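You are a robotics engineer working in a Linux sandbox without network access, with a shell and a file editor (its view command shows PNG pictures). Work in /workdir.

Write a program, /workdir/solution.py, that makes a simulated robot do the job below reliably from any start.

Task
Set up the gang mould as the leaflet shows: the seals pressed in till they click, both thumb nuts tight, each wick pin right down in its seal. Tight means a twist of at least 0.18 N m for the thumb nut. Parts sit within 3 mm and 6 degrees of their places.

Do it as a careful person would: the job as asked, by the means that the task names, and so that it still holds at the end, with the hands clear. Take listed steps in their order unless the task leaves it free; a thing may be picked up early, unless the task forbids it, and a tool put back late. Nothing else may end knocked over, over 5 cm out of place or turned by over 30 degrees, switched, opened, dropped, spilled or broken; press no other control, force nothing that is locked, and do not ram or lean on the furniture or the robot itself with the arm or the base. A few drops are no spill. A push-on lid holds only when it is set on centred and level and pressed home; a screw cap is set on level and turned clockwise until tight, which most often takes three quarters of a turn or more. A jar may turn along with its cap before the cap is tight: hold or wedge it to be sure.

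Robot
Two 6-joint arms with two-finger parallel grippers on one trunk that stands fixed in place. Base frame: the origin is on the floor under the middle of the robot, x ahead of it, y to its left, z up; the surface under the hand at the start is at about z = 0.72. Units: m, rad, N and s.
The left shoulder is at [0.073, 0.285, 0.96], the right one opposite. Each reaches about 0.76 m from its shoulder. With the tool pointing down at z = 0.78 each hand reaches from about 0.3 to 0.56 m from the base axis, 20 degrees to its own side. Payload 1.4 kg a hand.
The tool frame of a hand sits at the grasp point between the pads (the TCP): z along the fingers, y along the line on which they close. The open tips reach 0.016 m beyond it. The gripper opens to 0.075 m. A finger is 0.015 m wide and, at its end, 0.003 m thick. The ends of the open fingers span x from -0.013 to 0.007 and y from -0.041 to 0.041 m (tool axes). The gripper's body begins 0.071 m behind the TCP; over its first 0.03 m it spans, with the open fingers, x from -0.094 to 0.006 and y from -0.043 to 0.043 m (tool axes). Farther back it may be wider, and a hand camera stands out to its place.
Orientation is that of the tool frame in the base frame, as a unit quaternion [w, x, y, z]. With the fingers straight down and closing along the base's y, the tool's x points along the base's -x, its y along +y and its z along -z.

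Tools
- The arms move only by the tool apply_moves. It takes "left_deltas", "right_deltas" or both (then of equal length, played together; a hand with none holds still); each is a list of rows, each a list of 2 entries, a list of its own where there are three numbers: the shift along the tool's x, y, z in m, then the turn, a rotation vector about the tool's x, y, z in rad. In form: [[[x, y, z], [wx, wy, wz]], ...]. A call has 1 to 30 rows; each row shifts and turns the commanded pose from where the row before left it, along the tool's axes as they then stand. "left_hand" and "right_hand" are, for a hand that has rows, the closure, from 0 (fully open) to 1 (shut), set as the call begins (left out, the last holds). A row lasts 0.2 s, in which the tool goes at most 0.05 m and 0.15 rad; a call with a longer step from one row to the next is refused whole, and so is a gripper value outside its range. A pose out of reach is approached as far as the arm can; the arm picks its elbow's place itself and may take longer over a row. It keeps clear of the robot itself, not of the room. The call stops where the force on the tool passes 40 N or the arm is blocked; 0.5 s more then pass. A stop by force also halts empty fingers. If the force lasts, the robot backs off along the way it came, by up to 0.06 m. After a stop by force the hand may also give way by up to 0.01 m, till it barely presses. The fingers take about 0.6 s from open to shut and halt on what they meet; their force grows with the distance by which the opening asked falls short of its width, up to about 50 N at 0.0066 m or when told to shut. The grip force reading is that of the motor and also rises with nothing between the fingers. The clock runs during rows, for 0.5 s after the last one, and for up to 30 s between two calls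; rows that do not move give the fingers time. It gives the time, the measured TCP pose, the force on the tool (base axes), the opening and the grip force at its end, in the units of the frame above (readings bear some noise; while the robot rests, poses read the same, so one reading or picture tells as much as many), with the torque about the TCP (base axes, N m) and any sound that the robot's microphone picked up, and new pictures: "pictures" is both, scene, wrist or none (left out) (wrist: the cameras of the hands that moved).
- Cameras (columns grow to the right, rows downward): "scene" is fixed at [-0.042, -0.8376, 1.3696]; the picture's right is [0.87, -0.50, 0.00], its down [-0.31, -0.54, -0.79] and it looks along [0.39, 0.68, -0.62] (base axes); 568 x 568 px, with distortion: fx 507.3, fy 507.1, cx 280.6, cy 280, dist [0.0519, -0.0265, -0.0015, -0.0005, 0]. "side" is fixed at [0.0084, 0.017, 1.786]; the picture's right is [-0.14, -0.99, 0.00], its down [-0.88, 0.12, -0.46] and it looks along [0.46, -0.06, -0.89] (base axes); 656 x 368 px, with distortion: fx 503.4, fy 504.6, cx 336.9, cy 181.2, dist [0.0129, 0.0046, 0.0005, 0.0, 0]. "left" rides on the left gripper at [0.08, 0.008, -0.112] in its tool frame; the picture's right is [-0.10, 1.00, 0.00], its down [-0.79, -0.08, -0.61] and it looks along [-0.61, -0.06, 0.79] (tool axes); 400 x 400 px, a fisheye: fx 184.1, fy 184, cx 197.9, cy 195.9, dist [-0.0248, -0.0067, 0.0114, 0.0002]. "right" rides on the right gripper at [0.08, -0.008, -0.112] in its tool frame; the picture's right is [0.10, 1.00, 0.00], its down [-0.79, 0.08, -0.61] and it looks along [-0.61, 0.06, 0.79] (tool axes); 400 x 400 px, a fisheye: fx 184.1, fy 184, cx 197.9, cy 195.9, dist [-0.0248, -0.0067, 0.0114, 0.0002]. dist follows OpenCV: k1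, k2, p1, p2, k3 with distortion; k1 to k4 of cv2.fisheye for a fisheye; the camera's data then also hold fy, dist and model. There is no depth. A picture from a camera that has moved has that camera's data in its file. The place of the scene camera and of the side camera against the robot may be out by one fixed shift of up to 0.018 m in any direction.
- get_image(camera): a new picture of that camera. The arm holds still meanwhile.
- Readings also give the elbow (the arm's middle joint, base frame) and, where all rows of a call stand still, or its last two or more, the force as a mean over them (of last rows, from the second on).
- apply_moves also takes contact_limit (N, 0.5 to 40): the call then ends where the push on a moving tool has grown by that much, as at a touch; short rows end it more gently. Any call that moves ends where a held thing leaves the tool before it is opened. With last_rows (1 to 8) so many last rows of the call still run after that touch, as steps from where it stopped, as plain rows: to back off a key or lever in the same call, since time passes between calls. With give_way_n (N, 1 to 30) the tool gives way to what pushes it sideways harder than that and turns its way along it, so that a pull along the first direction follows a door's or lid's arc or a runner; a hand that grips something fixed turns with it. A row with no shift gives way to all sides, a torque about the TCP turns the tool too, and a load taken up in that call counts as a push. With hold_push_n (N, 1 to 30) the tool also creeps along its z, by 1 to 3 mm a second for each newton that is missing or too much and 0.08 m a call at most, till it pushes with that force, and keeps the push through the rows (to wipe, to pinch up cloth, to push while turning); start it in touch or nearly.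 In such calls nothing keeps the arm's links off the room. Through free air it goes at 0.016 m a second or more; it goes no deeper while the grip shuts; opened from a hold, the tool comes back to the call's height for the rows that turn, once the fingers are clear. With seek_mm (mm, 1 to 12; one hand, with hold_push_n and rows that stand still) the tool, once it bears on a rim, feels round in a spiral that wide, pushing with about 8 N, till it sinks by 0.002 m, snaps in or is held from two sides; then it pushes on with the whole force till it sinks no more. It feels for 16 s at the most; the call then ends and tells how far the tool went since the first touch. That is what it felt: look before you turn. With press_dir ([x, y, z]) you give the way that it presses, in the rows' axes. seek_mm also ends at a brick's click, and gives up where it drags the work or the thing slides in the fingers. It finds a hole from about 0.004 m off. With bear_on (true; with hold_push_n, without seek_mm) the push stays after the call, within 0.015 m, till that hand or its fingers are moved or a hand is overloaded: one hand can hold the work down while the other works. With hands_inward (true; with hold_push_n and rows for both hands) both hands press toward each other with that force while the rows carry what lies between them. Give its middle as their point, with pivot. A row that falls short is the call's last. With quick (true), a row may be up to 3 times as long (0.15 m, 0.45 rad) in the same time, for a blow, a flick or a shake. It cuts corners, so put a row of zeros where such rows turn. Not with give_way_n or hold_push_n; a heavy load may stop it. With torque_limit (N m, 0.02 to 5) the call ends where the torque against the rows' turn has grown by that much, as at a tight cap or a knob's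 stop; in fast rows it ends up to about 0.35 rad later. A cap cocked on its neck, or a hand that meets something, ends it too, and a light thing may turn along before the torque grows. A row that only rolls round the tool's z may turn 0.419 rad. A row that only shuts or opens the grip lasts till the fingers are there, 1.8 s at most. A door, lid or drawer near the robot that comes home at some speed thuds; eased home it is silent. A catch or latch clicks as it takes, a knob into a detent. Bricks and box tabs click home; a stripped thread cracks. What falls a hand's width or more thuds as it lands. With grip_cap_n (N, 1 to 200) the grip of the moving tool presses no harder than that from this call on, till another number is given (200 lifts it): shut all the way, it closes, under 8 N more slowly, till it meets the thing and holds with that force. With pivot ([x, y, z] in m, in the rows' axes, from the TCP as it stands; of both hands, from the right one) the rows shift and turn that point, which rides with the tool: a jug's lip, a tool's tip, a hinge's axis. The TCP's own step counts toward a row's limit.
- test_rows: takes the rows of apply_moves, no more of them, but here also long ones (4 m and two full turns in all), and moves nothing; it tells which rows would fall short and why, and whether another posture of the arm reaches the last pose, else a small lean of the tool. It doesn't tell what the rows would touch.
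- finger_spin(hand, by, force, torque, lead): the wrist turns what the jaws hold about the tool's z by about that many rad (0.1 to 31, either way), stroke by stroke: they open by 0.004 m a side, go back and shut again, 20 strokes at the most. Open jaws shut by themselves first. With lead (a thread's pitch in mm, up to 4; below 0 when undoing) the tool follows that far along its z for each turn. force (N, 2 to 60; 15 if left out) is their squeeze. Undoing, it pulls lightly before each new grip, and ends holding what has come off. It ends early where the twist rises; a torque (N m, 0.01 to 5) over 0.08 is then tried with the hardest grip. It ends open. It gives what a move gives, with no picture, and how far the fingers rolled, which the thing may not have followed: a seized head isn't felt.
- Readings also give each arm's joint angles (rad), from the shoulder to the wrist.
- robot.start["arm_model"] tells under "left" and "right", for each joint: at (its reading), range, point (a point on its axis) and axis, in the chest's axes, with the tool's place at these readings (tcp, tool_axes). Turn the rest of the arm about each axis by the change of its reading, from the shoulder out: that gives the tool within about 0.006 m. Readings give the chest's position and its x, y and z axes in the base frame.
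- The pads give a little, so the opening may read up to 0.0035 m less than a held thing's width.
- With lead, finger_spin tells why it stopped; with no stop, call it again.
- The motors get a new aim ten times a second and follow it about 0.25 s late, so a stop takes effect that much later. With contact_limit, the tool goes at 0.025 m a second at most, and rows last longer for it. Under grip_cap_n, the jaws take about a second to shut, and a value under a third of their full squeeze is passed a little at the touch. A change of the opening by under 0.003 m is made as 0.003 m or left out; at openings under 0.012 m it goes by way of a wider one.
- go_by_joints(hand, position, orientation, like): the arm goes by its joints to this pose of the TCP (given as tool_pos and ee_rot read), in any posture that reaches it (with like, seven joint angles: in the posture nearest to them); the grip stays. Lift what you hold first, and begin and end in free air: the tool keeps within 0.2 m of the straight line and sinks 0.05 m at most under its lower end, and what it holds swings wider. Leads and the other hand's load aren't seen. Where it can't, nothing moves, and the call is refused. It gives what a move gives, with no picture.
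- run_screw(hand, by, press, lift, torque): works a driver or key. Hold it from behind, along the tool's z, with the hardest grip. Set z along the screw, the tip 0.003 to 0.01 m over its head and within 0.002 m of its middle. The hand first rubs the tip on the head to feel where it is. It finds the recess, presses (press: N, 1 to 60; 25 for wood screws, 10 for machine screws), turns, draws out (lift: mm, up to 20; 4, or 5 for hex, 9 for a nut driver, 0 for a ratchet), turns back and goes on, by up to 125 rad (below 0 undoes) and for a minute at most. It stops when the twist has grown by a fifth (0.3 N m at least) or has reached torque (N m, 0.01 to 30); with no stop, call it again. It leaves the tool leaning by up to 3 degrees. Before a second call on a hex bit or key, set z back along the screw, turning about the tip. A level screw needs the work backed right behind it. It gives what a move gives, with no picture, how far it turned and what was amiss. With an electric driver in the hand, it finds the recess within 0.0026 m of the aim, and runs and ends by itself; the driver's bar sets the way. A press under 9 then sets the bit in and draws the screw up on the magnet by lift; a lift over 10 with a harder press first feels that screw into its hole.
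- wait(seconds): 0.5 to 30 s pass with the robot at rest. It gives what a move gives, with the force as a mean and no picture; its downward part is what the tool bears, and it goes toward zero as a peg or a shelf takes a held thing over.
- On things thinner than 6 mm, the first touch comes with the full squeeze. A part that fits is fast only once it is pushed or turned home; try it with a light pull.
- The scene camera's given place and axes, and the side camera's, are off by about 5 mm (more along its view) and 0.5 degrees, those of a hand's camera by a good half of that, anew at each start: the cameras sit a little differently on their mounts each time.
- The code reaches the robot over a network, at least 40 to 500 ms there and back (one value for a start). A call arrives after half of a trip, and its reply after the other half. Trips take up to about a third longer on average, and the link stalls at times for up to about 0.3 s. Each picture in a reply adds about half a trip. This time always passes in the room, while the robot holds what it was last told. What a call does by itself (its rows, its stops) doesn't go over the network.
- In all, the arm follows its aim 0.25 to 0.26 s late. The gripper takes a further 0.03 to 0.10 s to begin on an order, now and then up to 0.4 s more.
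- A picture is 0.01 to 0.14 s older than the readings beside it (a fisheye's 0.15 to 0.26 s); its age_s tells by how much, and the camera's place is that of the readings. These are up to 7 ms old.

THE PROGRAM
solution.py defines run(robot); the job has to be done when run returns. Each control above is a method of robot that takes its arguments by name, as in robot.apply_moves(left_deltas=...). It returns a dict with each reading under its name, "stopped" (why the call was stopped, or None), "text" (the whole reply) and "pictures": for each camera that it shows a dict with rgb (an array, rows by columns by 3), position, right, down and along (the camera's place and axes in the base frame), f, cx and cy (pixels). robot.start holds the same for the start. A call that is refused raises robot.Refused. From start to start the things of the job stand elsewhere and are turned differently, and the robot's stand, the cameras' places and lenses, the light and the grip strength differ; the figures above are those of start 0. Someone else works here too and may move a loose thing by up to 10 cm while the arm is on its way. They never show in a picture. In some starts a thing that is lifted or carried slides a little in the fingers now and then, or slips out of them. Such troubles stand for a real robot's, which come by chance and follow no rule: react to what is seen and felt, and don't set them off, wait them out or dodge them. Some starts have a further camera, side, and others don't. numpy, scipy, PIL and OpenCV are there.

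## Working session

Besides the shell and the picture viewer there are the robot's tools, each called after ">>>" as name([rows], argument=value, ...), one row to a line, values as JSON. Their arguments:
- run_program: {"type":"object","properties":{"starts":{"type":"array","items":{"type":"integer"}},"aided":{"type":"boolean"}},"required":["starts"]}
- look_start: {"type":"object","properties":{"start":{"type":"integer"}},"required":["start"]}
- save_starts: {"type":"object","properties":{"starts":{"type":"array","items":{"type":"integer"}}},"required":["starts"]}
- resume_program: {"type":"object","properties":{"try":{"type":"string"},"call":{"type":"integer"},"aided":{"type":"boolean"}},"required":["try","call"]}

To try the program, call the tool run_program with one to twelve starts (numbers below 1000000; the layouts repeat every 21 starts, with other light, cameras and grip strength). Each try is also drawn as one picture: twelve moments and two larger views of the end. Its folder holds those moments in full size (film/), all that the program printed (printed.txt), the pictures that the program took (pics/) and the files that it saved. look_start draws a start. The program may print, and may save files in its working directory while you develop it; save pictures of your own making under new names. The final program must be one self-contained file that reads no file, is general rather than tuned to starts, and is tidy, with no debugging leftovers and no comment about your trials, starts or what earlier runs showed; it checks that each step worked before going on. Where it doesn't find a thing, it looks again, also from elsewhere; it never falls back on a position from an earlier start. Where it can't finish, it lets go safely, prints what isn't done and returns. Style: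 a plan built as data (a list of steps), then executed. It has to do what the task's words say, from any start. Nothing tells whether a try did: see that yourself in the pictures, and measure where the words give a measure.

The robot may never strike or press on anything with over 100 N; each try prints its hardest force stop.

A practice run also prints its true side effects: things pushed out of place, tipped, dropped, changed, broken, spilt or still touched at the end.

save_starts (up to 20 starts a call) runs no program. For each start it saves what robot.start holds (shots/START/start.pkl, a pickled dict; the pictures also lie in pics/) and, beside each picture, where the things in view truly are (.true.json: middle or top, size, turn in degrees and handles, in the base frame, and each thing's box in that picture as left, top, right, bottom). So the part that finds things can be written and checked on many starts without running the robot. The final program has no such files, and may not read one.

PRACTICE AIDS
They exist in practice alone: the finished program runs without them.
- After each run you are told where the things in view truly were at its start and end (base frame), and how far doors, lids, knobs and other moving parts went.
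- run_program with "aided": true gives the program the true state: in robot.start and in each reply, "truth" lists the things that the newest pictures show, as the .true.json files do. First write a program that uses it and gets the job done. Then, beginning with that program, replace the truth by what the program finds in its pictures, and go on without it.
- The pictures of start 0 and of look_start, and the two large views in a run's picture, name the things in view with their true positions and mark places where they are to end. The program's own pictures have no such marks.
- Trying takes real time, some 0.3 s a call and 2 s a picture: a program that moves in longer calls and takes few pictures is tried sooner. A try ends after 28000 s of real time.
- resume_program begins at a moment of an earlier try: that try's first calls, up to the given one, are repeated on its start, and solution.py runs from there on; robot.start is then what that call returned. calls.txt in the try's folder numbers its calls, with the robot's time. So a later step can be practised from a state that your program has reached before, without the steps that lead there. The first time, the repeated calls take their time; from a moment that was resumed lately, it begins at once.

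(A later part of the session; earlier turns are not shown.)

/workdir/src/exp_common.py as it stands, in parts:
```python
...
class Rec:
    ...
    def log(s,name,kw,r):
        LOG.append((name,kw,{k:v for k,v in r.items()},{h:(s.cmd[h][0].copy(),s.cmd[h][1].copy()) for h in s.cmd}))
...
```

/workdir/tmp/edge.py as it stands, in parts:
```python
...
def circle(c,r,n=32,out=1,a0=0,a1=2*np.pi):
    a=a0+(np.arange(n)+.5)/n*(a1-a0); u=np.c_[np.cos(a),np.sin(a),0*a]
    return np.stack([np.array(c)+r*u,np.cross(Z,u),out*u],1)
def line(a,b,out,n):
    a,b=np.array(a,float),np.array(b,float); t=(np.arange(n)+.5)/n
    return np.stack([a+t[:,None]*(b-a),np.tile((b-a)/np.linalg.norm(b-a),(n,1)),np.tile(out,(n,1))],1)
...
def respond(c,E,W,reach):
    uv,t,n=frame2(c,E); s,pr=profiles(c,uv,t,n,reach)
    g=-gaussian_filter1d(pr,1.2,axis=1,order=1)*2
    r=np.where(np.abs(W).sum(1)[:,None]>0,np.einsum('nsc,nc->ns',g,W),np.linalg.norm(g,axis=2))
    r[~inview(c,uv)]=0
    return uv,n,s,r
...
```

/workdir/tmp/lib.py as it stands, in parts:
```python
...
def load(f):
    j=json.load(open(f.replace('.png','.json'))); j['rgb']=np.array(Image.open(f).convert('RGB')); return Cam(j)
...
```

View /workdir/tmp/a.png

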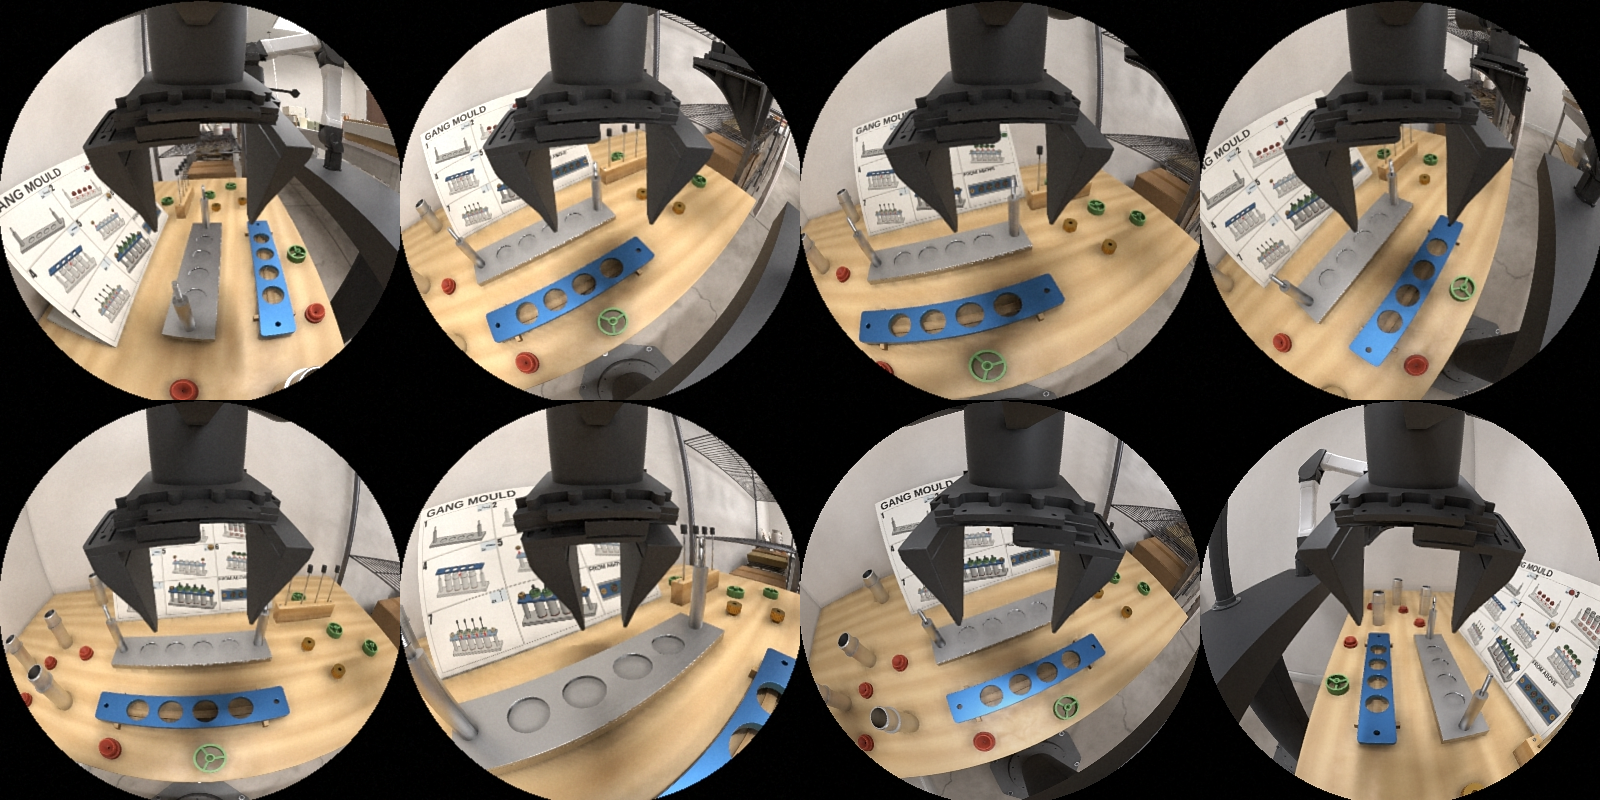

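```bash
mkdir -p /workdir/s /workdir/ckpt; cd /workdir/s; cat > a_geometry.py <<'E'
"""Sets up the gang mould: seals, tubes, clamp plate, thumb nuts, caps and wick pins.

Each hand first calibrates its camera against its own fingers, and its arm against the plate and the base.
Every part is then found in pictures, picked up, measured in the hand, steered into its place and checked.
Poses are 4x4 matrices in the base frame; units are m, rad and N.
"""
from dataclasses import dataclass, field
from itertools import product

import cv2
import numpy as np
from scipy.ndimage import gaussian_filter1d
from scipy.spatial.transform import Rotation

# ---------------------------------------------------------------- geometry

X, Y, Z = np.eye(3)
MM = 0.001
DEG = np.pi / 180
TABLE = 0.72


class Trouble(Exception):
    """An action did not work out; the text says how."""


def turn(axis, angle):
    """Rotation about axis 0, 1 or 2, for one angle or an array of them."""
    angle = np.asarray(angle, float)
    T = np.broadcast_to(np.eye(4), angle.shape + (4, 4)).copy()
    i, j = (axis + 1) % 3, (axis + 2) % 3
    T[..., i, i] = T[..., j, j] = np.cos(angle)
    T[..., j, i] = np.sin(angle)
    T[..., i, j] = -np.sin(angle)
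    return T


def shift(vector):
    vector = np.asarray(vector, float)
    T = np.broadcast_to(np.eye(4), vector.shape[:-1] + (4, 4)).copy()
    T[..., :3, 3] = vector
    return T


def rigid(six):
    """The pose that a shift and a rotation vector stand for."""
    six = np.array(six, float)
    T = shift(six[..., :3])
    T[..., :3, :3] = Rotation.from_rotvec(six[..., 3:]).as_matrix()
    return T


def six_of(T):
    return np.concatenate([T[..., :3, 3], Rotation.from_matrix(T[..., :3, :3]).as_rotvec()], -1)


inv = np.linalg.inv


def norm(vectors):
    return np.linalg.norm(vectors, axis=-1)


def place_of(T):
    return T[..., :3, 3]


def carry(T, points):
    """Points of a frame, seen from outside it; T may be a stack of poses."""
    points = np.asarray(points, float)
    if points.ndim == 1:
        return T[..., :3, :3] @ points + place_of(T)
    return points @ np.swapaxes(T[..., :3, :3], -1, -2) + place_of(T)[..., None, :]


def standing(x, y, z=TABLE, yaw=0.0):
    return shift(np.stack(np.broadcast_arrays(x, y, z), -1)) @ turn(2, yaw)


def yaw_of(T):
    return np.arctan2(T[..., 1, 0], T[..., 0, 0])


def tilt_of(T):
    return np.arccos(np.clip(T[..., 2, 2], -1, 1))


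def spread(xy, z, tilt, yaw):
    """Covariance of a pose from its standard deviations."""
    return np.diag(np.square([xy, xy, z, tilt, tilt, yaw]))


# ---------------------------------------------------------------- the arm's kinematics

SHOULDER = {"left": np.array([0.06, 0.3, 0.96]), "right": np.array([0.06, -0.3, 0.96])}
UPPER_ARM, FOREARM, FOREARM_BEND = 0.264, np.hypot(0.245, 0.06), np.arctan2(0.06, 0.245)
LINKS = shift([[0, 0, 0], [0.02, 0, 0], [0, 0, UPPER_ARM], [0.245, 0, 0.06], [0, 0, -0.074], [0, 0, 0]])
JOINT_AXES = (2, 1, 1, 1, 0, 2)
JOINT_ZEROS = np.array([0, 0, 1, 1, 0, 0]) * np.pi / 2
JOINT_LIMITS = np.array([[-2.0, -1.536, 0.035, -1.536, -1.536, -2.059], [2.0, 2.059, 3.054, 1.536, 1.536, 2.059]])
JOINT_STIFFNESS = np.array([80, 80, 80, 10, 10, 10.0])
FINGERS_DOWN = turn(1, np.pi)
FLANGE_TO_TOOL = FINGERS_DOWN @ shift([0.044, 0, 0.1663])


def leaning(yaw, pitch):
    """Tool orientation: the fingers point `pitch` off the vertical toward `yaw` and close on a level line."""
    return turn(2, yaw) @ turn(1, -np.asarray(pitch)) @ FINGERS_DOWN


def joint_frames(side, q):
    """The frames of the six joints, then the tool's."""
    T, frames = shift(SHOULDER[side]), []
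    for j in range(6):
        T = T @ LINKS[j] @ turn(JOINT_AXES[j], q[..., j] - JOINT_ZEROS[j])
        frames.append(T)
    return frames + [T @ FLANGE_TO_TOOL]


def forward(side, q):
    return joint_frames(side, q)[-1]


def inverse(side, T):
    """Joint angles for tool poses; NaN where a pose is too far away."""
    flange = T @ inv(FLANGE_TO_TOOL)
    wrist = place_of(flange) - SHOULDER[side]
    azimuth = np.arctan2(wrist[..., 1], wrist[..., 0])
    local = turn(2, -azimuth) @ flange
    pitch = np.arctan2(-local[..., 0, 2], local[..., 2, 2])
    roll = np.arcsin(np.clip(-local[..., 1, 2], -1, 1))
    spin = np.arctan2(local[..., 1, 0], local[..., 1, 1])
    out = norm(wrist[..., :2]) - 0.074 * np.sin(pitch) - 0.02
    up = wrist[..., 2] + 0.074 * np.cos(pitch)
    cosine = (out ** 2 + up ** 2 - UPPER_ARM ** 2 - FOREARM ** 2) / (2 * UPPER_ARM * FOREARM)
    bend = np.arccos(np.where(abs(cosine) < 1, cosine, np.nan))
    lift = np.arctan2(out, up) - np.arctan2(FOREARM * np.sin(bend), UPPER_ARM + FOREARM * np.cos(bend))
    elbow = bend + FOREARM_BEND
    return np.stack([azimuth, lift, elbow, np.pi - lift - elbow - pitch, roll, spin], -1)


def joint_room(q):
    """How far the joints are from their limits and from a stretched elbow; negative if out of reach."""
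    room = np.minimum(q - JOINT_LIMITS[0], JOINT_LIMITS[1] - q).min(-1)
    return np.nan_to_num(np.minimum(room, (q[..., 2] - FOREARM_BEND - 0.2) / 2), nan=-1.0)


def levers(side, q, point):
    """Motion of a point that rides on the tool (three rows) and the tool's turn (three rows) per joint."""
    frames = joint_frames(side, q)
    axes = np.stack([frames[j][..., :3, JOINT_AXES[j]] for j in range(6)], -2)
    pivots = np.stack([place_of(frame) for frame in frames[:6]], -2)
    return np.swapaxes(np.concatenate([np.cross(axes, point[..., None, :] - pivots), axes], -1), -1, -2)


E
python - <<'E'
import os; os.chdir('/workdir')
g={}; exec(open('src/kin.py').read(),g); exec(open('s/a_geometry.py').read())
rng=np.random.default_rng(0)
for k in range(4):
    q=np.array([0,.5,1.3,1,0,0])+rng.normal(0,.4,6); T=forward('left',q); print(np.abs(inverse('left',T)-q).max(), g['ik']('left',T[:3,3],T[:3,:3])[0].round(3),q.round(3))
print(leaning(.3,.4)[:3,:3]-g['ori'](.3,.4))
E
cat tmp/f1.py | head -30
```

```text
6.661338147750939e-16 [-0.05   0.447  1.556  1.042  1.357  0.145] [ 0.05   0.447  1.556  1.042 -0.214  0.145]
2.220446049250313e-16 [-0.522  0.879  1.019  0.494  1.321  0.017] [ 0.522  0.879  1.019  0.494 -0.249  0.017]
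1.3322676295501878e-15 [ 0.93   0.412  0.802  0.707  1.353 -0.127] [-0.93   0.412  0.802  0.707 -0.218 -0.127]
2.220446049250313e-16 [-0.165  0.917  1.249  1.547  1.305  0.141] [ 0.165  0.917  1.249  1.547 -0.266  0.141]
[[ 0.00000000e+00  0.00000000e+00  1.11022302e-16]
 [ 0.00000000e+00  0.00000000e+00  2.77555756e-17]
 [-1.11022302e-16  0.00000000e+00  0.00000000e+00]]cat: tmp/f1.py: No such file or directory
```

```bash
cd /workdir/s; cat > b_shapes.py <<'E'
# ---------------------------------------------------------------- shapes of the parts and of the hand

PLAIN = np.zeros(3)  # an edge with any change of colour; the others name the colour that lies inside it
BLUISH = np.array([-1, 0, 1]) / np.sqrt(2)
REDDISH = np.array([1, -2, 0]) / np.sqrt(5)
GREENISH = np.array([-1, 1, 0]) / np.sqrt(2)
DARK = -np.ones(3) / np.sqrt(3)
ANY, FAR, NEAR = 0, -1, 1  # an edge counts from all sides, or only on the side away from or toward the camera


def edge_rows(points, tangents, outwards, tint, side):
    columns = [points, tangents, outwards, tint, [side]]
    return np.hstack([np.broadcast_to(c, (len(points), np.shape(c)[-1])) for c in columns])


def rim(radius, z, tint, side=ANY, y=0.0, count=32):
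    """A level circle; with a negative radius it is the rim of a hole."""
    angles = (np.arange(count) + 0.5) * 2 * np.pi / count
    out = np.stack([np.cos(angles), np.sin(angles), 0 * angles], 1)
    return edge_rows([0, y, z] + abs(radius) * out, np.cross(Z, out), np.sign(radius) * out, tint, side)


def stroke(a, b, outward, tint, side=ANY, step=0.005):
    a, b = np.array(a, float), np.array(b, float)
    count = max(2, round(norm(b - a) / step))
    points = a + (np.arange(count)[:, None] + 0.5) / count * (b - a)
    return edge_rows(points, (b - a) / norm(b - a), outward, tint, side)


def border(hx, hy, z, tint, side=ANY, corner=0.006):
    """A level rectangle without its corners."""
    return np.vstack([stroke([s * hx, corner - hy, z], [s * hx, hy - corner, z], s * X, tint, side) for s in (-1, 1)]
                     + [stroke([corner - hx, s * hy, z], [hx - corner, s * hy, z], s * Y, tint, side, 0.003)
                        for s in (-1, 1)])


def drum(radius, z0, z1, y=0.0):
    return [0, y, 0, 0, radius, z0, z1]


def block(hx, hy, z0, z1, x=0.0, y=0.0):
    return [x, y, hx, hy, 0, z0, z1]


class Shape:
    """A rigid thing in its own frame, whose origin is the middle of its foot.

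    `solids` (drums and blocks) give its bulk. `edges` and `flanks` (radius, z0, z1, y, tint of a round wall)
    give what a camera sees of it.
    """

    def __init__(self, solids, edges=(), flanks=()):
        self.solids = np.array(solids, float).reshape(-1, 7)
        self.edges = np.vstack([np.zeros((0, 13)), *edges])
        self.flanks = list(flanks)

    def distance(self, points):
        """Signed distance of points from the bulk."""
        p, s = points[..., None, :], self.solids
        dx, dy = abs(p[..., 0] - s[:, 0]) - s[:, 2], abs(p[..., 1] - s[:, 1]) - s[:, 3]
        out = np.hypot(np.maximum(dx, 0), np.maximum(dy, 0)) + np.minimum(np.maximum(dx, dy), 0) - s[:, 4]
        up = np.maximum(s[:, 5] - p[..., 2], p[..., 2] - s[:, 6])
        return (np.hypot(np.maximum(out, 0), np.maximum(up, 0)) + np.minimum(np.maximum(out, up), 0)).min(-1)

    def hides(self, eye, points, margin=0.0):
        """Which of the points lie behind one of the drums."""
        drums = self.solids[self.solids[:, 4] > 0]
        ray = (points - eye)[:, None]
        rise = np.where(abs(ray[..., 2]) < 1e-6, 1e-6, ray[..., 2])
        a, b = (drums[:, 5] - margin - eye[2]) / rise, (drums[:, 6] + margin - eye[2]) / rise
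        first, last = np.maximum(np.minimum(a, b), 0), np.minimum(np.maximum(a, b), 1)
        axis, flat = drums[:, :2] - eye[:2], ray[..., :2]
        nearest = np.clip((axis * flat).sum(-1) / ((flat ** 2).sum(-1) + 1e-12), first, last)
        return ((first < last) & (norm(nearest[..., None] * flat - axis) < drums[:, 4] + margin)).any(1)

    def outline(self, eye):
        """The edges that can be seen from a point."""
        facing = ((eye - self.edges[:, :3]) * self.edges[:, 6:9]).sum(1)
        rows = [self.edges[facing * self.edges[:, 12] >= 0]]
        for radius, z0, z1, y, tint in self.flanks:
            dx, dy = eye[0], eye[1] - y
            if np.hypot(dx, dy) > 1.2 * radius:
                for angle in np.arctan2(dy, dx) + np.array([-1, 1]) * np.arccos(radius / np.hypot(dx, dy)):
                    out = np.array([np.cos(angle), np.sin(angle), 0])
                    rows.append(stroke([0, y, z0] + radius * out, [0, y, z1] + radius * out, out, tint, step=0.003))
        rows = np.vstack(rows)
        return rows[~self.hides(eye, rows[:, :3], -0.3 * MM)]


POCKETS = (np.arange(4) - 1.5) * 0.054
POSTS = np.array([-0.14, 0.14])
BASE_TOP, POST_TOP, STUD_TOP = 0.016, 0.0965, 0.1335
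PLATE_REST = TABLE + 0.012

BASE = Shape([block(0.04, 0.16, 0, BASE_TOP)] + [drum(0.01, 0, POST_TOP, y) for y in POSTS]
             + [drum(0.004, POST_TOP, STUD_TOP, y) for y in POSTS],
             [border(0.0402, 0.1599, BASE_TOP, BLUISH)]
             + [rim(-0.0199, BASE_TOP, PLAIN, y=y, count=24) for y in POCKETS])
PLATE = Shape([block(0.028, 0.158, 0, 0.008)],
              [border(0.0278, 0.1578, 0.008, BLUISH, FAR)]
              + [rim(-0.0195, 0.008, BLUISH, FAR, y, 24) for y in POCKETS]
              + [rim(-0.0041, 0.008, BLUISH, FAR, y, 8) for y in POSTS])

# A finger from its tip to its root: z, thickness and front edge, in the tool frame.
FINGER = MM * np.array([[16, 2.4, -4], [14, 2.6, -5.5], [7, 3.9, -11.5], [0, 5.1, -17.2], [-7, 6.2, -22.1],
                        [-14, 7.7, -26.5], [-22, 11, -31.6], [-34, 15.9, -39.5], [-46, 20.8, -66], [-56, 24, -92],
                        [-71, 24, -94]])
FINGER_BACK = 0.0064
CAMERA_MOUNT = {
    side: np.array([[0.0976 * s, -0.78694, -0.60926, 0.0801], [0.99522, 0.0773 * s, 0.05965 * s, y],
                    [0, -0.61217, 0.79072, z], [0, 0, 0, 1]])
    for side, s, y, z in (("left", -1, 0.0086, -0.1117), ("right", 1, -0.0069, -0.112))}


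def finger_shape(opening):
    """The dark outline of both fingers as the hand's own camera sees it."""
    edges = []
    for s in (-1, 1):
        outer = [[FINGER_BACK - 0.0087 * z, s * (opening / 2 + thick), z] for z, thick, _ in FINGER[1:9]]
        inner = [[x * MM, s * opening / 2, z * MM]
                 for x, z in ((-6.84, 12), (-14.32, 4), (-21.47, -6), (-28.93, -18), (-38.14, -32))]
        for line, outward in ((outer, s * Y), (inner, -s * Y)):
            edges += [stroke(a, b, outward, DARK, step=0.0025) for a, b in zip(line, line[1:])]
    return Shape([], edges)


def hand_pieces(opening):
    """Corner points of convex pieces that make up the hand."""
    pieces = [np.array(list(product((-0.094, 0.012), (-0.05, 0.05), (-0.069, -0.101)))),
              np.array(list(product((-0.075, -0.012), (-0.033, 0.033), (-0.101, -0.22))))]
    for s, upper in product((-1, 1), range(1, len(FINGER))):
        pieces.append(np.array([[x, s * (opening / 2 + y), z] for z, thick, front in FINGER[upper - 1:upper + 1]
                                for x in (front, FINGER_BACK) for y in (0, thick)]))
    return pieces


E
cat > c_vision.py <<'E'
# ---------------------------------------------------------------- pictures


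class View:
    """A picture of a hand camera, with the arm's joints at that moment and the camera's pose."""

    def __init__(self, picture, side, q, opening):
        self.rgb = np.asarray(picture["rgb"], np.uint8)
        self.focal = np.array([picture["f"], picture["fy"]])
        self.centre = np.array([picture["cx"], picture["cy"]])
        self.bend = np.r_[np.array(picture["dist"])[::-1], 1]
        self.side, self.q, self.opening = side, q, opening
        self.pose = forward(side, q) @ CAMERA_MOUNT[side]
        self.clear = np.zeros(self.rgb.shape[:2], np.uint8)
        cv2.circle(self.clear, tuple(int(round(c)) for c in self.centre), 192, 1, -1)

    def mask_hand(self, mount):
        """Marks the pixels that the hand itself covers."""
        hand = np.zeros_like(self.clear)
        for corners in hand_pieces(self.opening):
            mix = np.linspace(0, 1, 5)[:, None, None, None]
            points = (mix * corners[:, None] + (1 - mix) * corners).reshape(-1, 3)
            pixels = self.lens(carry(inv(mount), points))
            cv2.fillConvexPoly(hand, cv2.convexHull(np.round(pixels).astype(np.int32)), 1)
        self.clear[cv2.dilate(hand, np.ones((5, 5), np.uint8)) > 0] = 0

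    def lens(self, points):
        off_axis = np.hypot(points[..., 0], points[..., 1]) + 1e-12
        angle = np.minimum(np.arctan2(off_axis, points[..., 2]), 1.7)
        scale = angle * np.polyval(self.bend, angle ** 2) / off_axis
        return points[..., :2] * scale[..., None] * self.focal + self.centre

    def project(self, points):
        return self.lens((points - self.eye) @ self.pose[:3, :3])

    @property
    def eye(self):
        return place_of(self.pose)

    def shows(self, pixels):
        column, row = np.moveaxis(np.clip(np.round(pixels).astype(int), 0, len(self.clear) - 1), -1, 0)
        return self.clear[row, column] > 0

    def sample(self, pixels):
        """Colours at a two-dimensional array of pixel positions."""
        return cv2.remap(self.rgb.astype(np.float32), pixels.astype(np.float32), None, cv2.INTER_CUBIC,
                         borderMode=cv2.BORDER_REPLICATE)


@dataclass
class Match:
    """A fitted pose, its covariance, the number of edge points in view and the share of them that fit."""
    pose: np.ndarray
    covariance: np.ndarray
    count: int
    support: float


def edge_offsets(view, pixels, normals, tints, scale):
    """How far along its normal each edge point finds its edge in the picture, and how strong that edge is."""
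    steps = np.arange(-max(4, 2.5 * scale), max(4, 2.5 * scale) + 0.1, 0.5)
    across = pixels[:, None] + steps[:, None] * normals[:, None]
    along = (normals[:, ::-1] * [-1, 1])[:, None]
    colours = sum(view.sample(across + k * along) for k in (-1, 0, 1)) / 3
    slope = -2 * gaussian_filter1d(colours, 1.2, axis=1, order=1)
    response = np.where(tints.any(1)[:, None], np.einsum("nsc,nc->ns", slope, tints), norm(slope))
    before, here, after = response[:, :-2], response[:, 1:-1], response[:, 2:]
    peaks = np.where((here > before) & (here >= after) & (here > 2), here, 0)
    best = np.arange(len(peaks)), np.argmax(np.sqrt(peaks) * np.exp(-(steps[1:-1] / scale) ** 2 / 2), 1)
    curve = np.minimum(before[best] - 2 * here[best] + after[best], -1e-6)
    offsets = steps[1:-1][best[1]] + 0.25 * (before[best] - after[best]) / curve
    return np.where(peaks[best] > 0, offsets, 9.0), peaks[best]


def visible_edges(view, shape, pose, blockers):
    """Points, tangents, outward directions and tints of the edges that a view should show."""
    rows = shape.outline(carry(inv(pose), view.eye))
    points = carry(pose, rows[:, :3])
    keep = view.shows(view.project(points))
    for other, where in blockers:
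        keep &= ~other.hides(carry(inv(where), view.eye), carry(inv(where), points), 1.5 * MM)
    return points[keep], rows[keep, 3:6] @ pose[:3, :3].T, rows[keep, 6:9] @ pose[:3, :3].T, rows[keep, 9:12]


def fit(views, things, covariance, scales, frame=None, blockers=()):
    """Moves (shape, pose) pairs as one body till their edges lie on those of the views.

    The covariance tells how far they may move, in `frame` (by default that of the first). `scales` are
    the widths in pixels of the successive searches. Returns where that frame went.
    """
    frame = things[0][1] if frame is None else frame
    stiffness, six = inv(covariance), np.zeros(6)
    for scale in scales:
        moved = frame @ rigid(six)
        slopes, offsets, strengths = [np.zeros((0, 6))], [np.zeros(0)], [np.zeros(0)]
        for view, (shape, pose) in product(views, things):
            points, tangents, outwards, tints = visible_edges(view, shape, moved @ inv(frame) @ pose, blockers)
            if not len(points):
                continue
            pixels = view.project(points)
            flow = np.stack([view.project(points + 1e-5 * axis) - pixels for axis in (X, Y, Z)], -1) / 1e-5
            normals = np.einsum("nij,nj->ni", flow, tangents)[:, ::-1] * [-1, 1]
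            normals *= (np.sign(np.einsum("ni,nij,nj->n", normals, flow, outwards)) / (norm(normals) + 1e-9))[:, None]
            offset, strength = edge_offsets(view, pixels, normals, tints, scale)
            pull = np.einsum("ni,nij->nj", normals, flow) @ frame[:3, :3]
            slopes.append(np.hstack([pull, np.cross((points - place_of(moved)) @ frame[:3, :3], pull)]))
            offsets.append(offset)
            strengths.append(strength)
        slopes, offsets, strengths = map(np.concatenate, (slopes, offsets, strengths))
        step = np.zeros(6)
        for _ in range(5):
            misfit = (offsets - slopes @ step) / (0.5 * scale)
            weighted = slopes.T * strengths / (strengths + 6) / (1 + misfit ** 2) ** 2 / (0.5 * scale) ** 2
            step = np.linalg.solve(weighted @ slopes + stiffness, weighted @ offsets - stiffness @ six)
        six = six + step
    fitting = (strengths > 3) & (abs(offsets - slopes @ step) < 0.7)
    return Match(frame @ rigid(six), inv(weighted @ slopes + stiffness), len(fitting),
                 fitting.sum() / max(len(fitting), 1))


def contrast(views, shape, poses, reach=3 * MM, most=120):
    """For each trial pose, how well the shape's tinted edges show in the views, from -1 to 1."""
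    total, count = np.zeros(len(poses)), np.full(len(poses), 10.0)
    for view in views:
        rows = shape.outline(carry(inv(poses[len(poses) // 2]), view.eye))
        rows = rows[rows[:, 9:12].any(1)]
        rows = rows[::len(rows) // most + 1]
        inside, outside = (view.project(carry(poses, rows[:, :3] + s * reach * rows[:, 6:9])) for s in (-1, 1))
        seen = view.shows(inside) & view.shows(outside)
        total += (np.tanh(((view.sample(inside) - view.sample(outside)) * rows[:, 9:12]).sum(-1) / 20) * seen).sum(1)
        count += seen.sum(1)
    return total / count


E
cd /workdir; cat > tmp/core.py <<'E'
import glob,pickle,sys,os,json,time
for _f in sorted(glob.glob('/workdir/s/[a-x]_*.py')): exec(compile(open(_f).read(),_f,'exec'))
from PIL import Image
np.set_printoptions(precision=4,suppress=True,linewidth=200)
def save(a,f='/workdir/tmp/a.png'): Image.fromarray(np.clip(a,0,255).astype(np.uint8)).save(f)
def up(a,k): return cv2.resize(a,None,fx=k,fy=k,interpolation=cv2.INTER_CUBIC)
def tile(ims,cols):
    h=max(i.shape[0] for i in ims); w=max(i.shape[1] for i in ims); rows=(len(ims)+cols-1)//cols
    W=np.zeros((rows*h,cols*w,3),np.uint8)
    for k,i in enumerate(ims): W[k//cols*h:k//cols*h+i.shape[0],k%cols*w:k%cols*w+i.shape[1]]=i
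    return W
def read_q(r,side):
    w,x,y,z=r[side+'_ee_rot']; T=shift(r[side+'_tool_pos']); T[:3,:3]=Rotation.from_quat([x,y,z,w]).as_matrix(); return inverse(side,T)
def views_of(run,skip=1):
    out=[];last={}
    for e in pickle.load(open(run+'/log.pkl','rb'))[:]:
        r=e[2]; last={**last,**r}
        if skip: skip-=1; continue
        for n,p in r.get('pictures',{}).items():
            if n in SHOULDER: out.append(View(p,n,read_q(last,n),last[n+'_gripper_width']))
    return out
def pinhole(v,target,half,n=400,things=(),blockers=(),upv=Z):
    "upright pinhole crop around a point, with model edges drawn"
    z=np.array(target,float)-v.eye; d=norm(z); z/=d; x=np.cross(z,upv); x/=norm(x); y=np.cross(z,x)
    t=half/d*np.linspace(-1,1,n)
    im=np.clip(cv2.remap(v.rgb,v.project(v.eye+z+t[None,:,None]*x+t[:,None,None]*y).astype(np.float32),None,cv2.INTER_LANCZOS4),0,255)
    for shape,pose in things:
        P=visible_edges(v,shape,pose,blockers)[0]-v.eye
        for u in (np.c_[P@x,P@y]/(P@z)[:,None]/(half/d)+1)*(n-1)/2:
            if np.all(abs(u)<1e4): cv2.circle(im,(int(round(u[0]*16)),int(round(u[1]*16))),14,(0,255,255),-1,cv2.LINE_AA,4)
    return im
E
cat > tmp/t1.py <<'E'
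exec(open('/workdir/tmp/core.py').read())
V=views_of('runs/004_start9'); ims=[]
for side in SHOULDER:
    vs=[v for v in V if v.side==side and v.opening>.07][:8]
    for v in vs: v.pose=CAMERA_MOUNT[side]
    t=time.time(); m=fit(vs,[(finger_shape(vs[0].opening),np.eye(4))],spread(.003,.003,.005,.005),(8,6,4,3,2,1.5,1,1,1),frame=CAMERA_MOUNT[side])
    mount=CAMERA_MOUNT[side]@inv(m.pose)@CAMERA_MOUNT[side]
    print(time.time()-t,m.count,m.support,(place_of(mount)-place_of(CAMERA_MOUNT[side]))*1000,np.sqrt(np.diag(m.covariance))*1000)
    for v in [vs[1]]+[v for v in V if v.side==side and v.opening<.07][:1]:
        v.mask_hand(mount); im=v.rgb.copy(); im[v.clear==0,2]=160; ims.append(im[::-1,::-1])
save(tile(ims,4))
E
python tmp/t1.py
```

```text
0.08130192756652832 752 0.976063829787234 [-2.4724  1.419   0.2736] [0.6302 0.1754 0.1199 1.4785 3.8781 1.8561]
0.0890204906463623 752 0.9401595744680851 [-1.3321  1.8052 -1.5914] [0.6346 0.1793 0.1189 1.5043 3.9059 1.8761]
```

View /workdir/tmp/a.png

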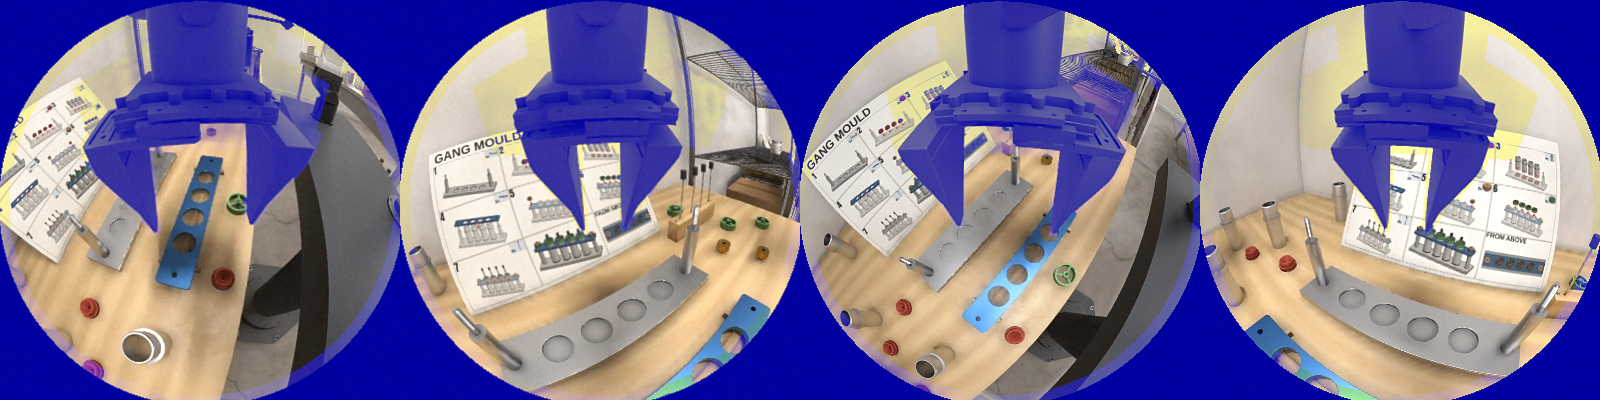

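```bash
cd /workdir/s; sed -i 's/cv2.circle(self.clear, tuple(int(round(c)) for c in self.centre), 192, 1, -1)/half = len(self.clear) \/\/ 2\n        cv2.circle(self.clear, (half, half), half - 6, 1, -1)/' c_vision.py
cat > d_arm.py <<'E'
# ---------------------------------------------------------------- one arm

STILL = [[0, 0, 0], [0, 0, 0]]
FULL_OPENING = 0.075
SHAKE = 0.012 * (-0.7) ** np.arange(6)[:, None] * np.array([1, 1, -1, 1, 1, 1])


class Arm:
    """Moves one arm, and keeps a model of where its hand truly is for given readings.

    `errors` holds the joints' offsets (6), their sag under the hand's weight (3), a shift of the whole
    arm (3) and a correction of the camera's mount (6).
    """

    def __init__(self, robot, side):
        self.robot, self.side = robot, side
        self.reading = robot.start
        self.aim = self.q
        self.closure = 0.0
        self.mount = CAMERA_MOUNT[side]
        self.errors = np.zeros(18)
        self.prior = np.diag(np.square([0.02] * 3 + [0.06] * 3 + [0.04] * 3 + [0.01, 0.01, 0.003] + [0.003] * 6))
        self.sightings = []
        self.nearby = np.eye(4)

    @property
    def q(self):
        w, x, y, z = self.reading[self.side + "_ee_rot"]
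        T = shift(self.reading[self.side + "_tool_pos"])
        T[:3, :3] = Rotation.from_quat([x, y, z, w]).as_matrix()
        return inverse(self.side, T)

    @property
    def opening(self):
        return self.reading[self.side + "_gripper_width"]

    def joint_errors(self, q, errors):
        weight = -levers(self.side, q, carry(forward(self.side, q), [-0.044, 0, -0.12]))[..., 2, :]
        return errors[:6] + weight * np.r_[0, errors[6:9], 0, 0]

    def modelled_tool(self, q, errors):
        return shift(errors[9:12]) @ forward(self.side, q + self.joint_errors(q, errors))

    def modelled_camera(self, q, errors):
        return self.modelled_tool(q, errors) @ self.mount @ rigid(errors[12:])

    def tool(self, q=None):
        """The true pose of the tool."""
        return self.nearby @ self.modelled_tool(self.q if q is None else q, self.errors)

    def camera(self, q=None):
        return self.nearby @ self.modelled_camera(self.q if q is None else q, self.errors)

    def joints_for(self, tool):
        """The readings at which the tool truly has these poses."""
        q = inverse(self.side, inv(self.nearby @ shift(self.errors[9:12])) @ tool)
        return q - self.joint_errors(q, self.errors)

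    def calibrate_mount(self, views):
        """Finds the camera's place on the hand from the outline of the fingers."""
        for view in views:
            view.pose = self.mount
        match = fit(views, [(finger_shape(views[0].opening), np.eye(4))], spread(0.003, 0.003, 0.005, 0.005),
                    (8, 6, 4, 3, 2, 1.5, 1, 1), frame=self.mount)
        self.mount = self.mount @ inv(match.pose) @ self.mount
        self.prior[12:, 12:] = 2 * match.covariance
        for view in views:
            view.pose = self.camera(view.q)
            view.mask_hand(self.mount)

    def calibrate(self):
        """Fits `errors` to the camera poses that were measured in pictures."""
        q, measured, noise = (np.array(column) for column in zip(*self.sightings))
        play = np.diag(np.square([0.002, 0.0015, 0.0015, 0.003, 0.002, 0.002]))
        for round_ in range(5):
            back = inv(self.modelled_camera(q, self.errors))
            misfit = six_of(back @ measured)
            slope = np.stack([six_of(back @ self.modelled_camera(q, self.errors + 1e-5 * step)) / 1e-5
                              for step in np.eye(18)], -1)
            weight = inv(2 * noise + slope[..., :6] @ play @ np.swapaxes(slope[..., :6], 1, 2))
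            size = np.einsum("ni,nij,nj->n", misfit, weight, misfit)
            weight /= (1 + size / max(12, 2 * np.median(size)))[:, None, None] ** 2
            pull = np.swapaxes(slope, 1, 2) @ weight
            self.errors = self.errors + np.linalg.solve(
                (pull @ slope).sum(0) + inv(self.prior),
                np.einsum("nij,nj->i", pull, misfit) - np.linalg.solve(self.prior, self.errors))

    def send(self, rows, **options):
        options.update({self.side + "_deltas": rows, self.side + "_hand": self.closure})
        self.reading = self.robot.apply_moves(**options)
        return self.reading

    def play(self, aims, rest=0, **options):
        """Gives the motors one aim per row."""
        poses = forward(self.side, np.vstack([self.aim, aims] + [aims[-1]] * rest))
        rows = six_of(inv(poses[:-1]) @ poses[1:]).reshape(-1, 2, 3).tolist()
        for first in range(0, len(rows), 30):
            reply = self.send(rows[first:first + 30], **options)
            halted = reply["stopped"] or next((key for key in reply if "as far as" in key), None)
            if halted:
                self.aim = self.q
                raise Trouble(f"the {self.side} arm stopped: {halted}")
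        self.aim = np.array(aims[-1])

    def glide(self, path, speed=0.2, rest=0):
        """Follows a path of joint angles from the present aim, with a soft start and stop."""
        path = np.vstack([self.aim, path])
        poses = forward(self.side, path)
        steps = six_of(inv(poses[:-1]) @ poses[1:])
        rows = np.r_[0, np.cumsum(np.maximum(norm(steps[:, :3]), 0.33 * norm(steps[:, 3:])) / (0.2 * speed) + 1e-9)]
        count = int(np.ceil(rows[-1])) + (2 if rows[-1] > 2 else 0)
        pace = np.minimum(np.minimum(np.arange(1, count + 1), np.arange(count, 0, -1)), 3)
        marks = np.cumsum(pace) / pace.sum() * rows[-1]
        self.play(np.stack([np.interp(marks, rows, joint) for joint in path.T], 1), rest)

    def anchor(self, q):
        """Goes to these joints by an absolute command, after which the aim is known exactly."""
        T = forward(self.side, q)
        x, y, z, w = Rotation.from_matrix(T[:3, :3]).as_quat().tolist()
        self.reading = self.robot.go_by_joints(hand=self.side, position=place_of(T).tolist(), orientation=[w, x, y, z])
        self.aim = np.array(q)

    def open_to(self, opening):
        self.closure = float(np.clip(1 - opening / FULL_OPENING, 0, 1))

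    def snap(self):
        picture = self.send([STILL], pictures="wrist")["pictures"][self.side]
        return View(picture, self.side, self.q, self.opening)


E
cat > y_dev.py <<'E'
# ---- development wrapper
import pickle, io, os, time, traceback
LOG = []
def note(*a):
    with open('notes.txt', 'a') as f: print(*a, file=f)
def mm(v): return np.round(np.asarray(v) * 1000, 1).tolist()
class Recorder:
    def __init__(s, robot): s.r = robot; s.start = robot.start; s.Refused = robot.Refused; s.n = 0; s.clock = robot.start['clock']; LOG.append(('start', {}, dict(robot.start)))
    def __getattr__(s, name):
        f = getattr(s.r, name)
        def call(**kw):
            r = f(**kw); s.n += 1; s.clock = r.get('clock', s.clock); LOG.append((name, kw, dict(r))); return r
        return call
def _rebuild(name): return object.__new__(globals()[name])
class _P(pickle.Pickler):
    def persistent_id(s, o):
        if isinstance(o, Recorder): return ('robot',)
        if isinstance(o, type) and globals().get(o.__name__) is o and o.__module__ == Arm.__module__: return ('g', o.__name__)
        if o is _rebuild: return ('g', '_rebuild')
        if type(o).__name__ in ('Shape', 'Kind'):
            for k, v in globals().items():
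                if v is o: return ('g', k)
    def reducer_override(s, o):
        if type(o).__module__ == Arm.__module__ and globals().get(type(o).__name__) is type(o): return _rebuild, (type(o).__name__,), o.__dict__
        return NotImplemented
def dump(o, f):
    with open(f, 'wb') as h: _P(h).dump(o)
def undump(f, robot=None):
    class U(pickle.Unpickler):
        def persistent_load(s, i): return robot if i[0] == 'robot' else globals()[i[1]]
    return U(open(f, 'rb')).load()
def checkpoint(job, label):
    rec = job.robot; os.makedirs('ck', exist_ok=True)
    dump((rec.n, job), 'ck/%04d_%.2f_%s.pkl' % (rec.n, rec.clock, label.replace(' ', '-')))
    note('== ck', rec.n, 't', rec.clock, label)
def resumed(rec):
    if rec.start['clock'] == 0: return None
    import glob
    f = open('/workdir/ckpt/use.txt').read().split()
    f = min(f, key=lambda x: abs(float(os.path.basename(x).split('_')[1]) - rec.start['clock']))
    rec.n, job = undump(f, rec); note('resumed', f, rec.start['clock']); return job
def wrapped(main):
    def run(robot):
        rec = Recorder(robot); t = time.time()
        try: main(rec)
        except BaseException: note(traceback.format_exc()); print(traceback.format_exc()[-900:])
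        finally: pickle.dump(LOG, open('log.pkl', 'wb')); note('real', round(time.time() - t), 'sim', rec.clock, 'calls', rec.n)
    return run
E
mkdir -p ../x; cat > ../x/survey.py <<'E'
SURVEY = [(0.36, 0.32, 0.95, 0, -5), (0.48, 0.36, 0.96, 10, 20), (0.46, 0.26, 0.95, -45, 15), (0.42, 0.10, 0.94, -80, 10),
          (0.38, -0.04, 0.94, -45, 18), (0.33, 0.04, 0.94, -25, -3), (0.47, 0.07, 0.94, -10, 22), (0.40, 0.14, 0.95, 25, 10)]
def main(robot):
    arms = [Arm(robot, s) for s in SHOULDER]
    def q(a, x, y, z, yaw, pitch):
        s = np.sign(SHOULDER[a.side][1]); return inverse(a.side, shift([x, s * y, z]) @ leaning(s * yaw * DEG, pitch * DEG))
    for a in arms: a.anchor(q(a, .27, .36, .98, 0, 0))
    for a in arms:
        for p in SURVEY:
            g = q(a, *p); a.glide(np.linspace(a.aim, g, 20)); a.snap(); note(a.side, mm(a.q - g))
        a.glide(np.linspace(a.aim, q(a, .27, .36, .98, 0, 0), 20))
run = wrapped(main)
E
cd ..; cat > build.sh <<'E'
#!/bin/bash
# build.sh            -> dev build of the full program;  build.sh x/foo.py -> experiment;  build.sh final -> clean program
cd /workdir
if [ "$1" = final ]; then cat s/[a-x]_*.py | grep -v '#D$' > solution.py
elif [ -z "$1" ]; then (cat s/[a-y]_*.py; echo 'run = wrapped(run)') > solution.py
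else cat s/[a-y]_*.py "$@" > solution.py; fi
python -c "import ast;ast.parse(open('/workdir/solution.py').read())" && wc -l solution.py
E
chmod +x build.sh; ./build.sh x/survey.py; python - <<'E'
exec(open('/workdir/solution.py').read())
for p in SURVEY:
    q=inverse('left',shift(p[:3])@leaning(p[3]*DEG,p[4]*DEG)); print(q.round(2),joint_room(q).round(2))
E
```

```text
616 solution.py
[ 0.06  0.36  1.53  1.33  0.   -0.06] 0.2
[0.14 0.43 1.37 0.99 0.01 0.03] 0.47
[-0.1   0.45  1.38  1.11 -0.16 -0.67] 0.42
[-0.53  0.56  1.24  1.22 -0.13 -0.85] 0.31
[-0.82  0.66  1.09  1.07  0.01  0.03] 0.33
[-0.73  0.63  1.16  1.4  -0.01  0.29] 0.14
[-0.53  0.61  1.19  0.98  0.13  0.33] 0.37
[-0.41  0.41  1.43  1.18  0.13  0.84] 0.35
```

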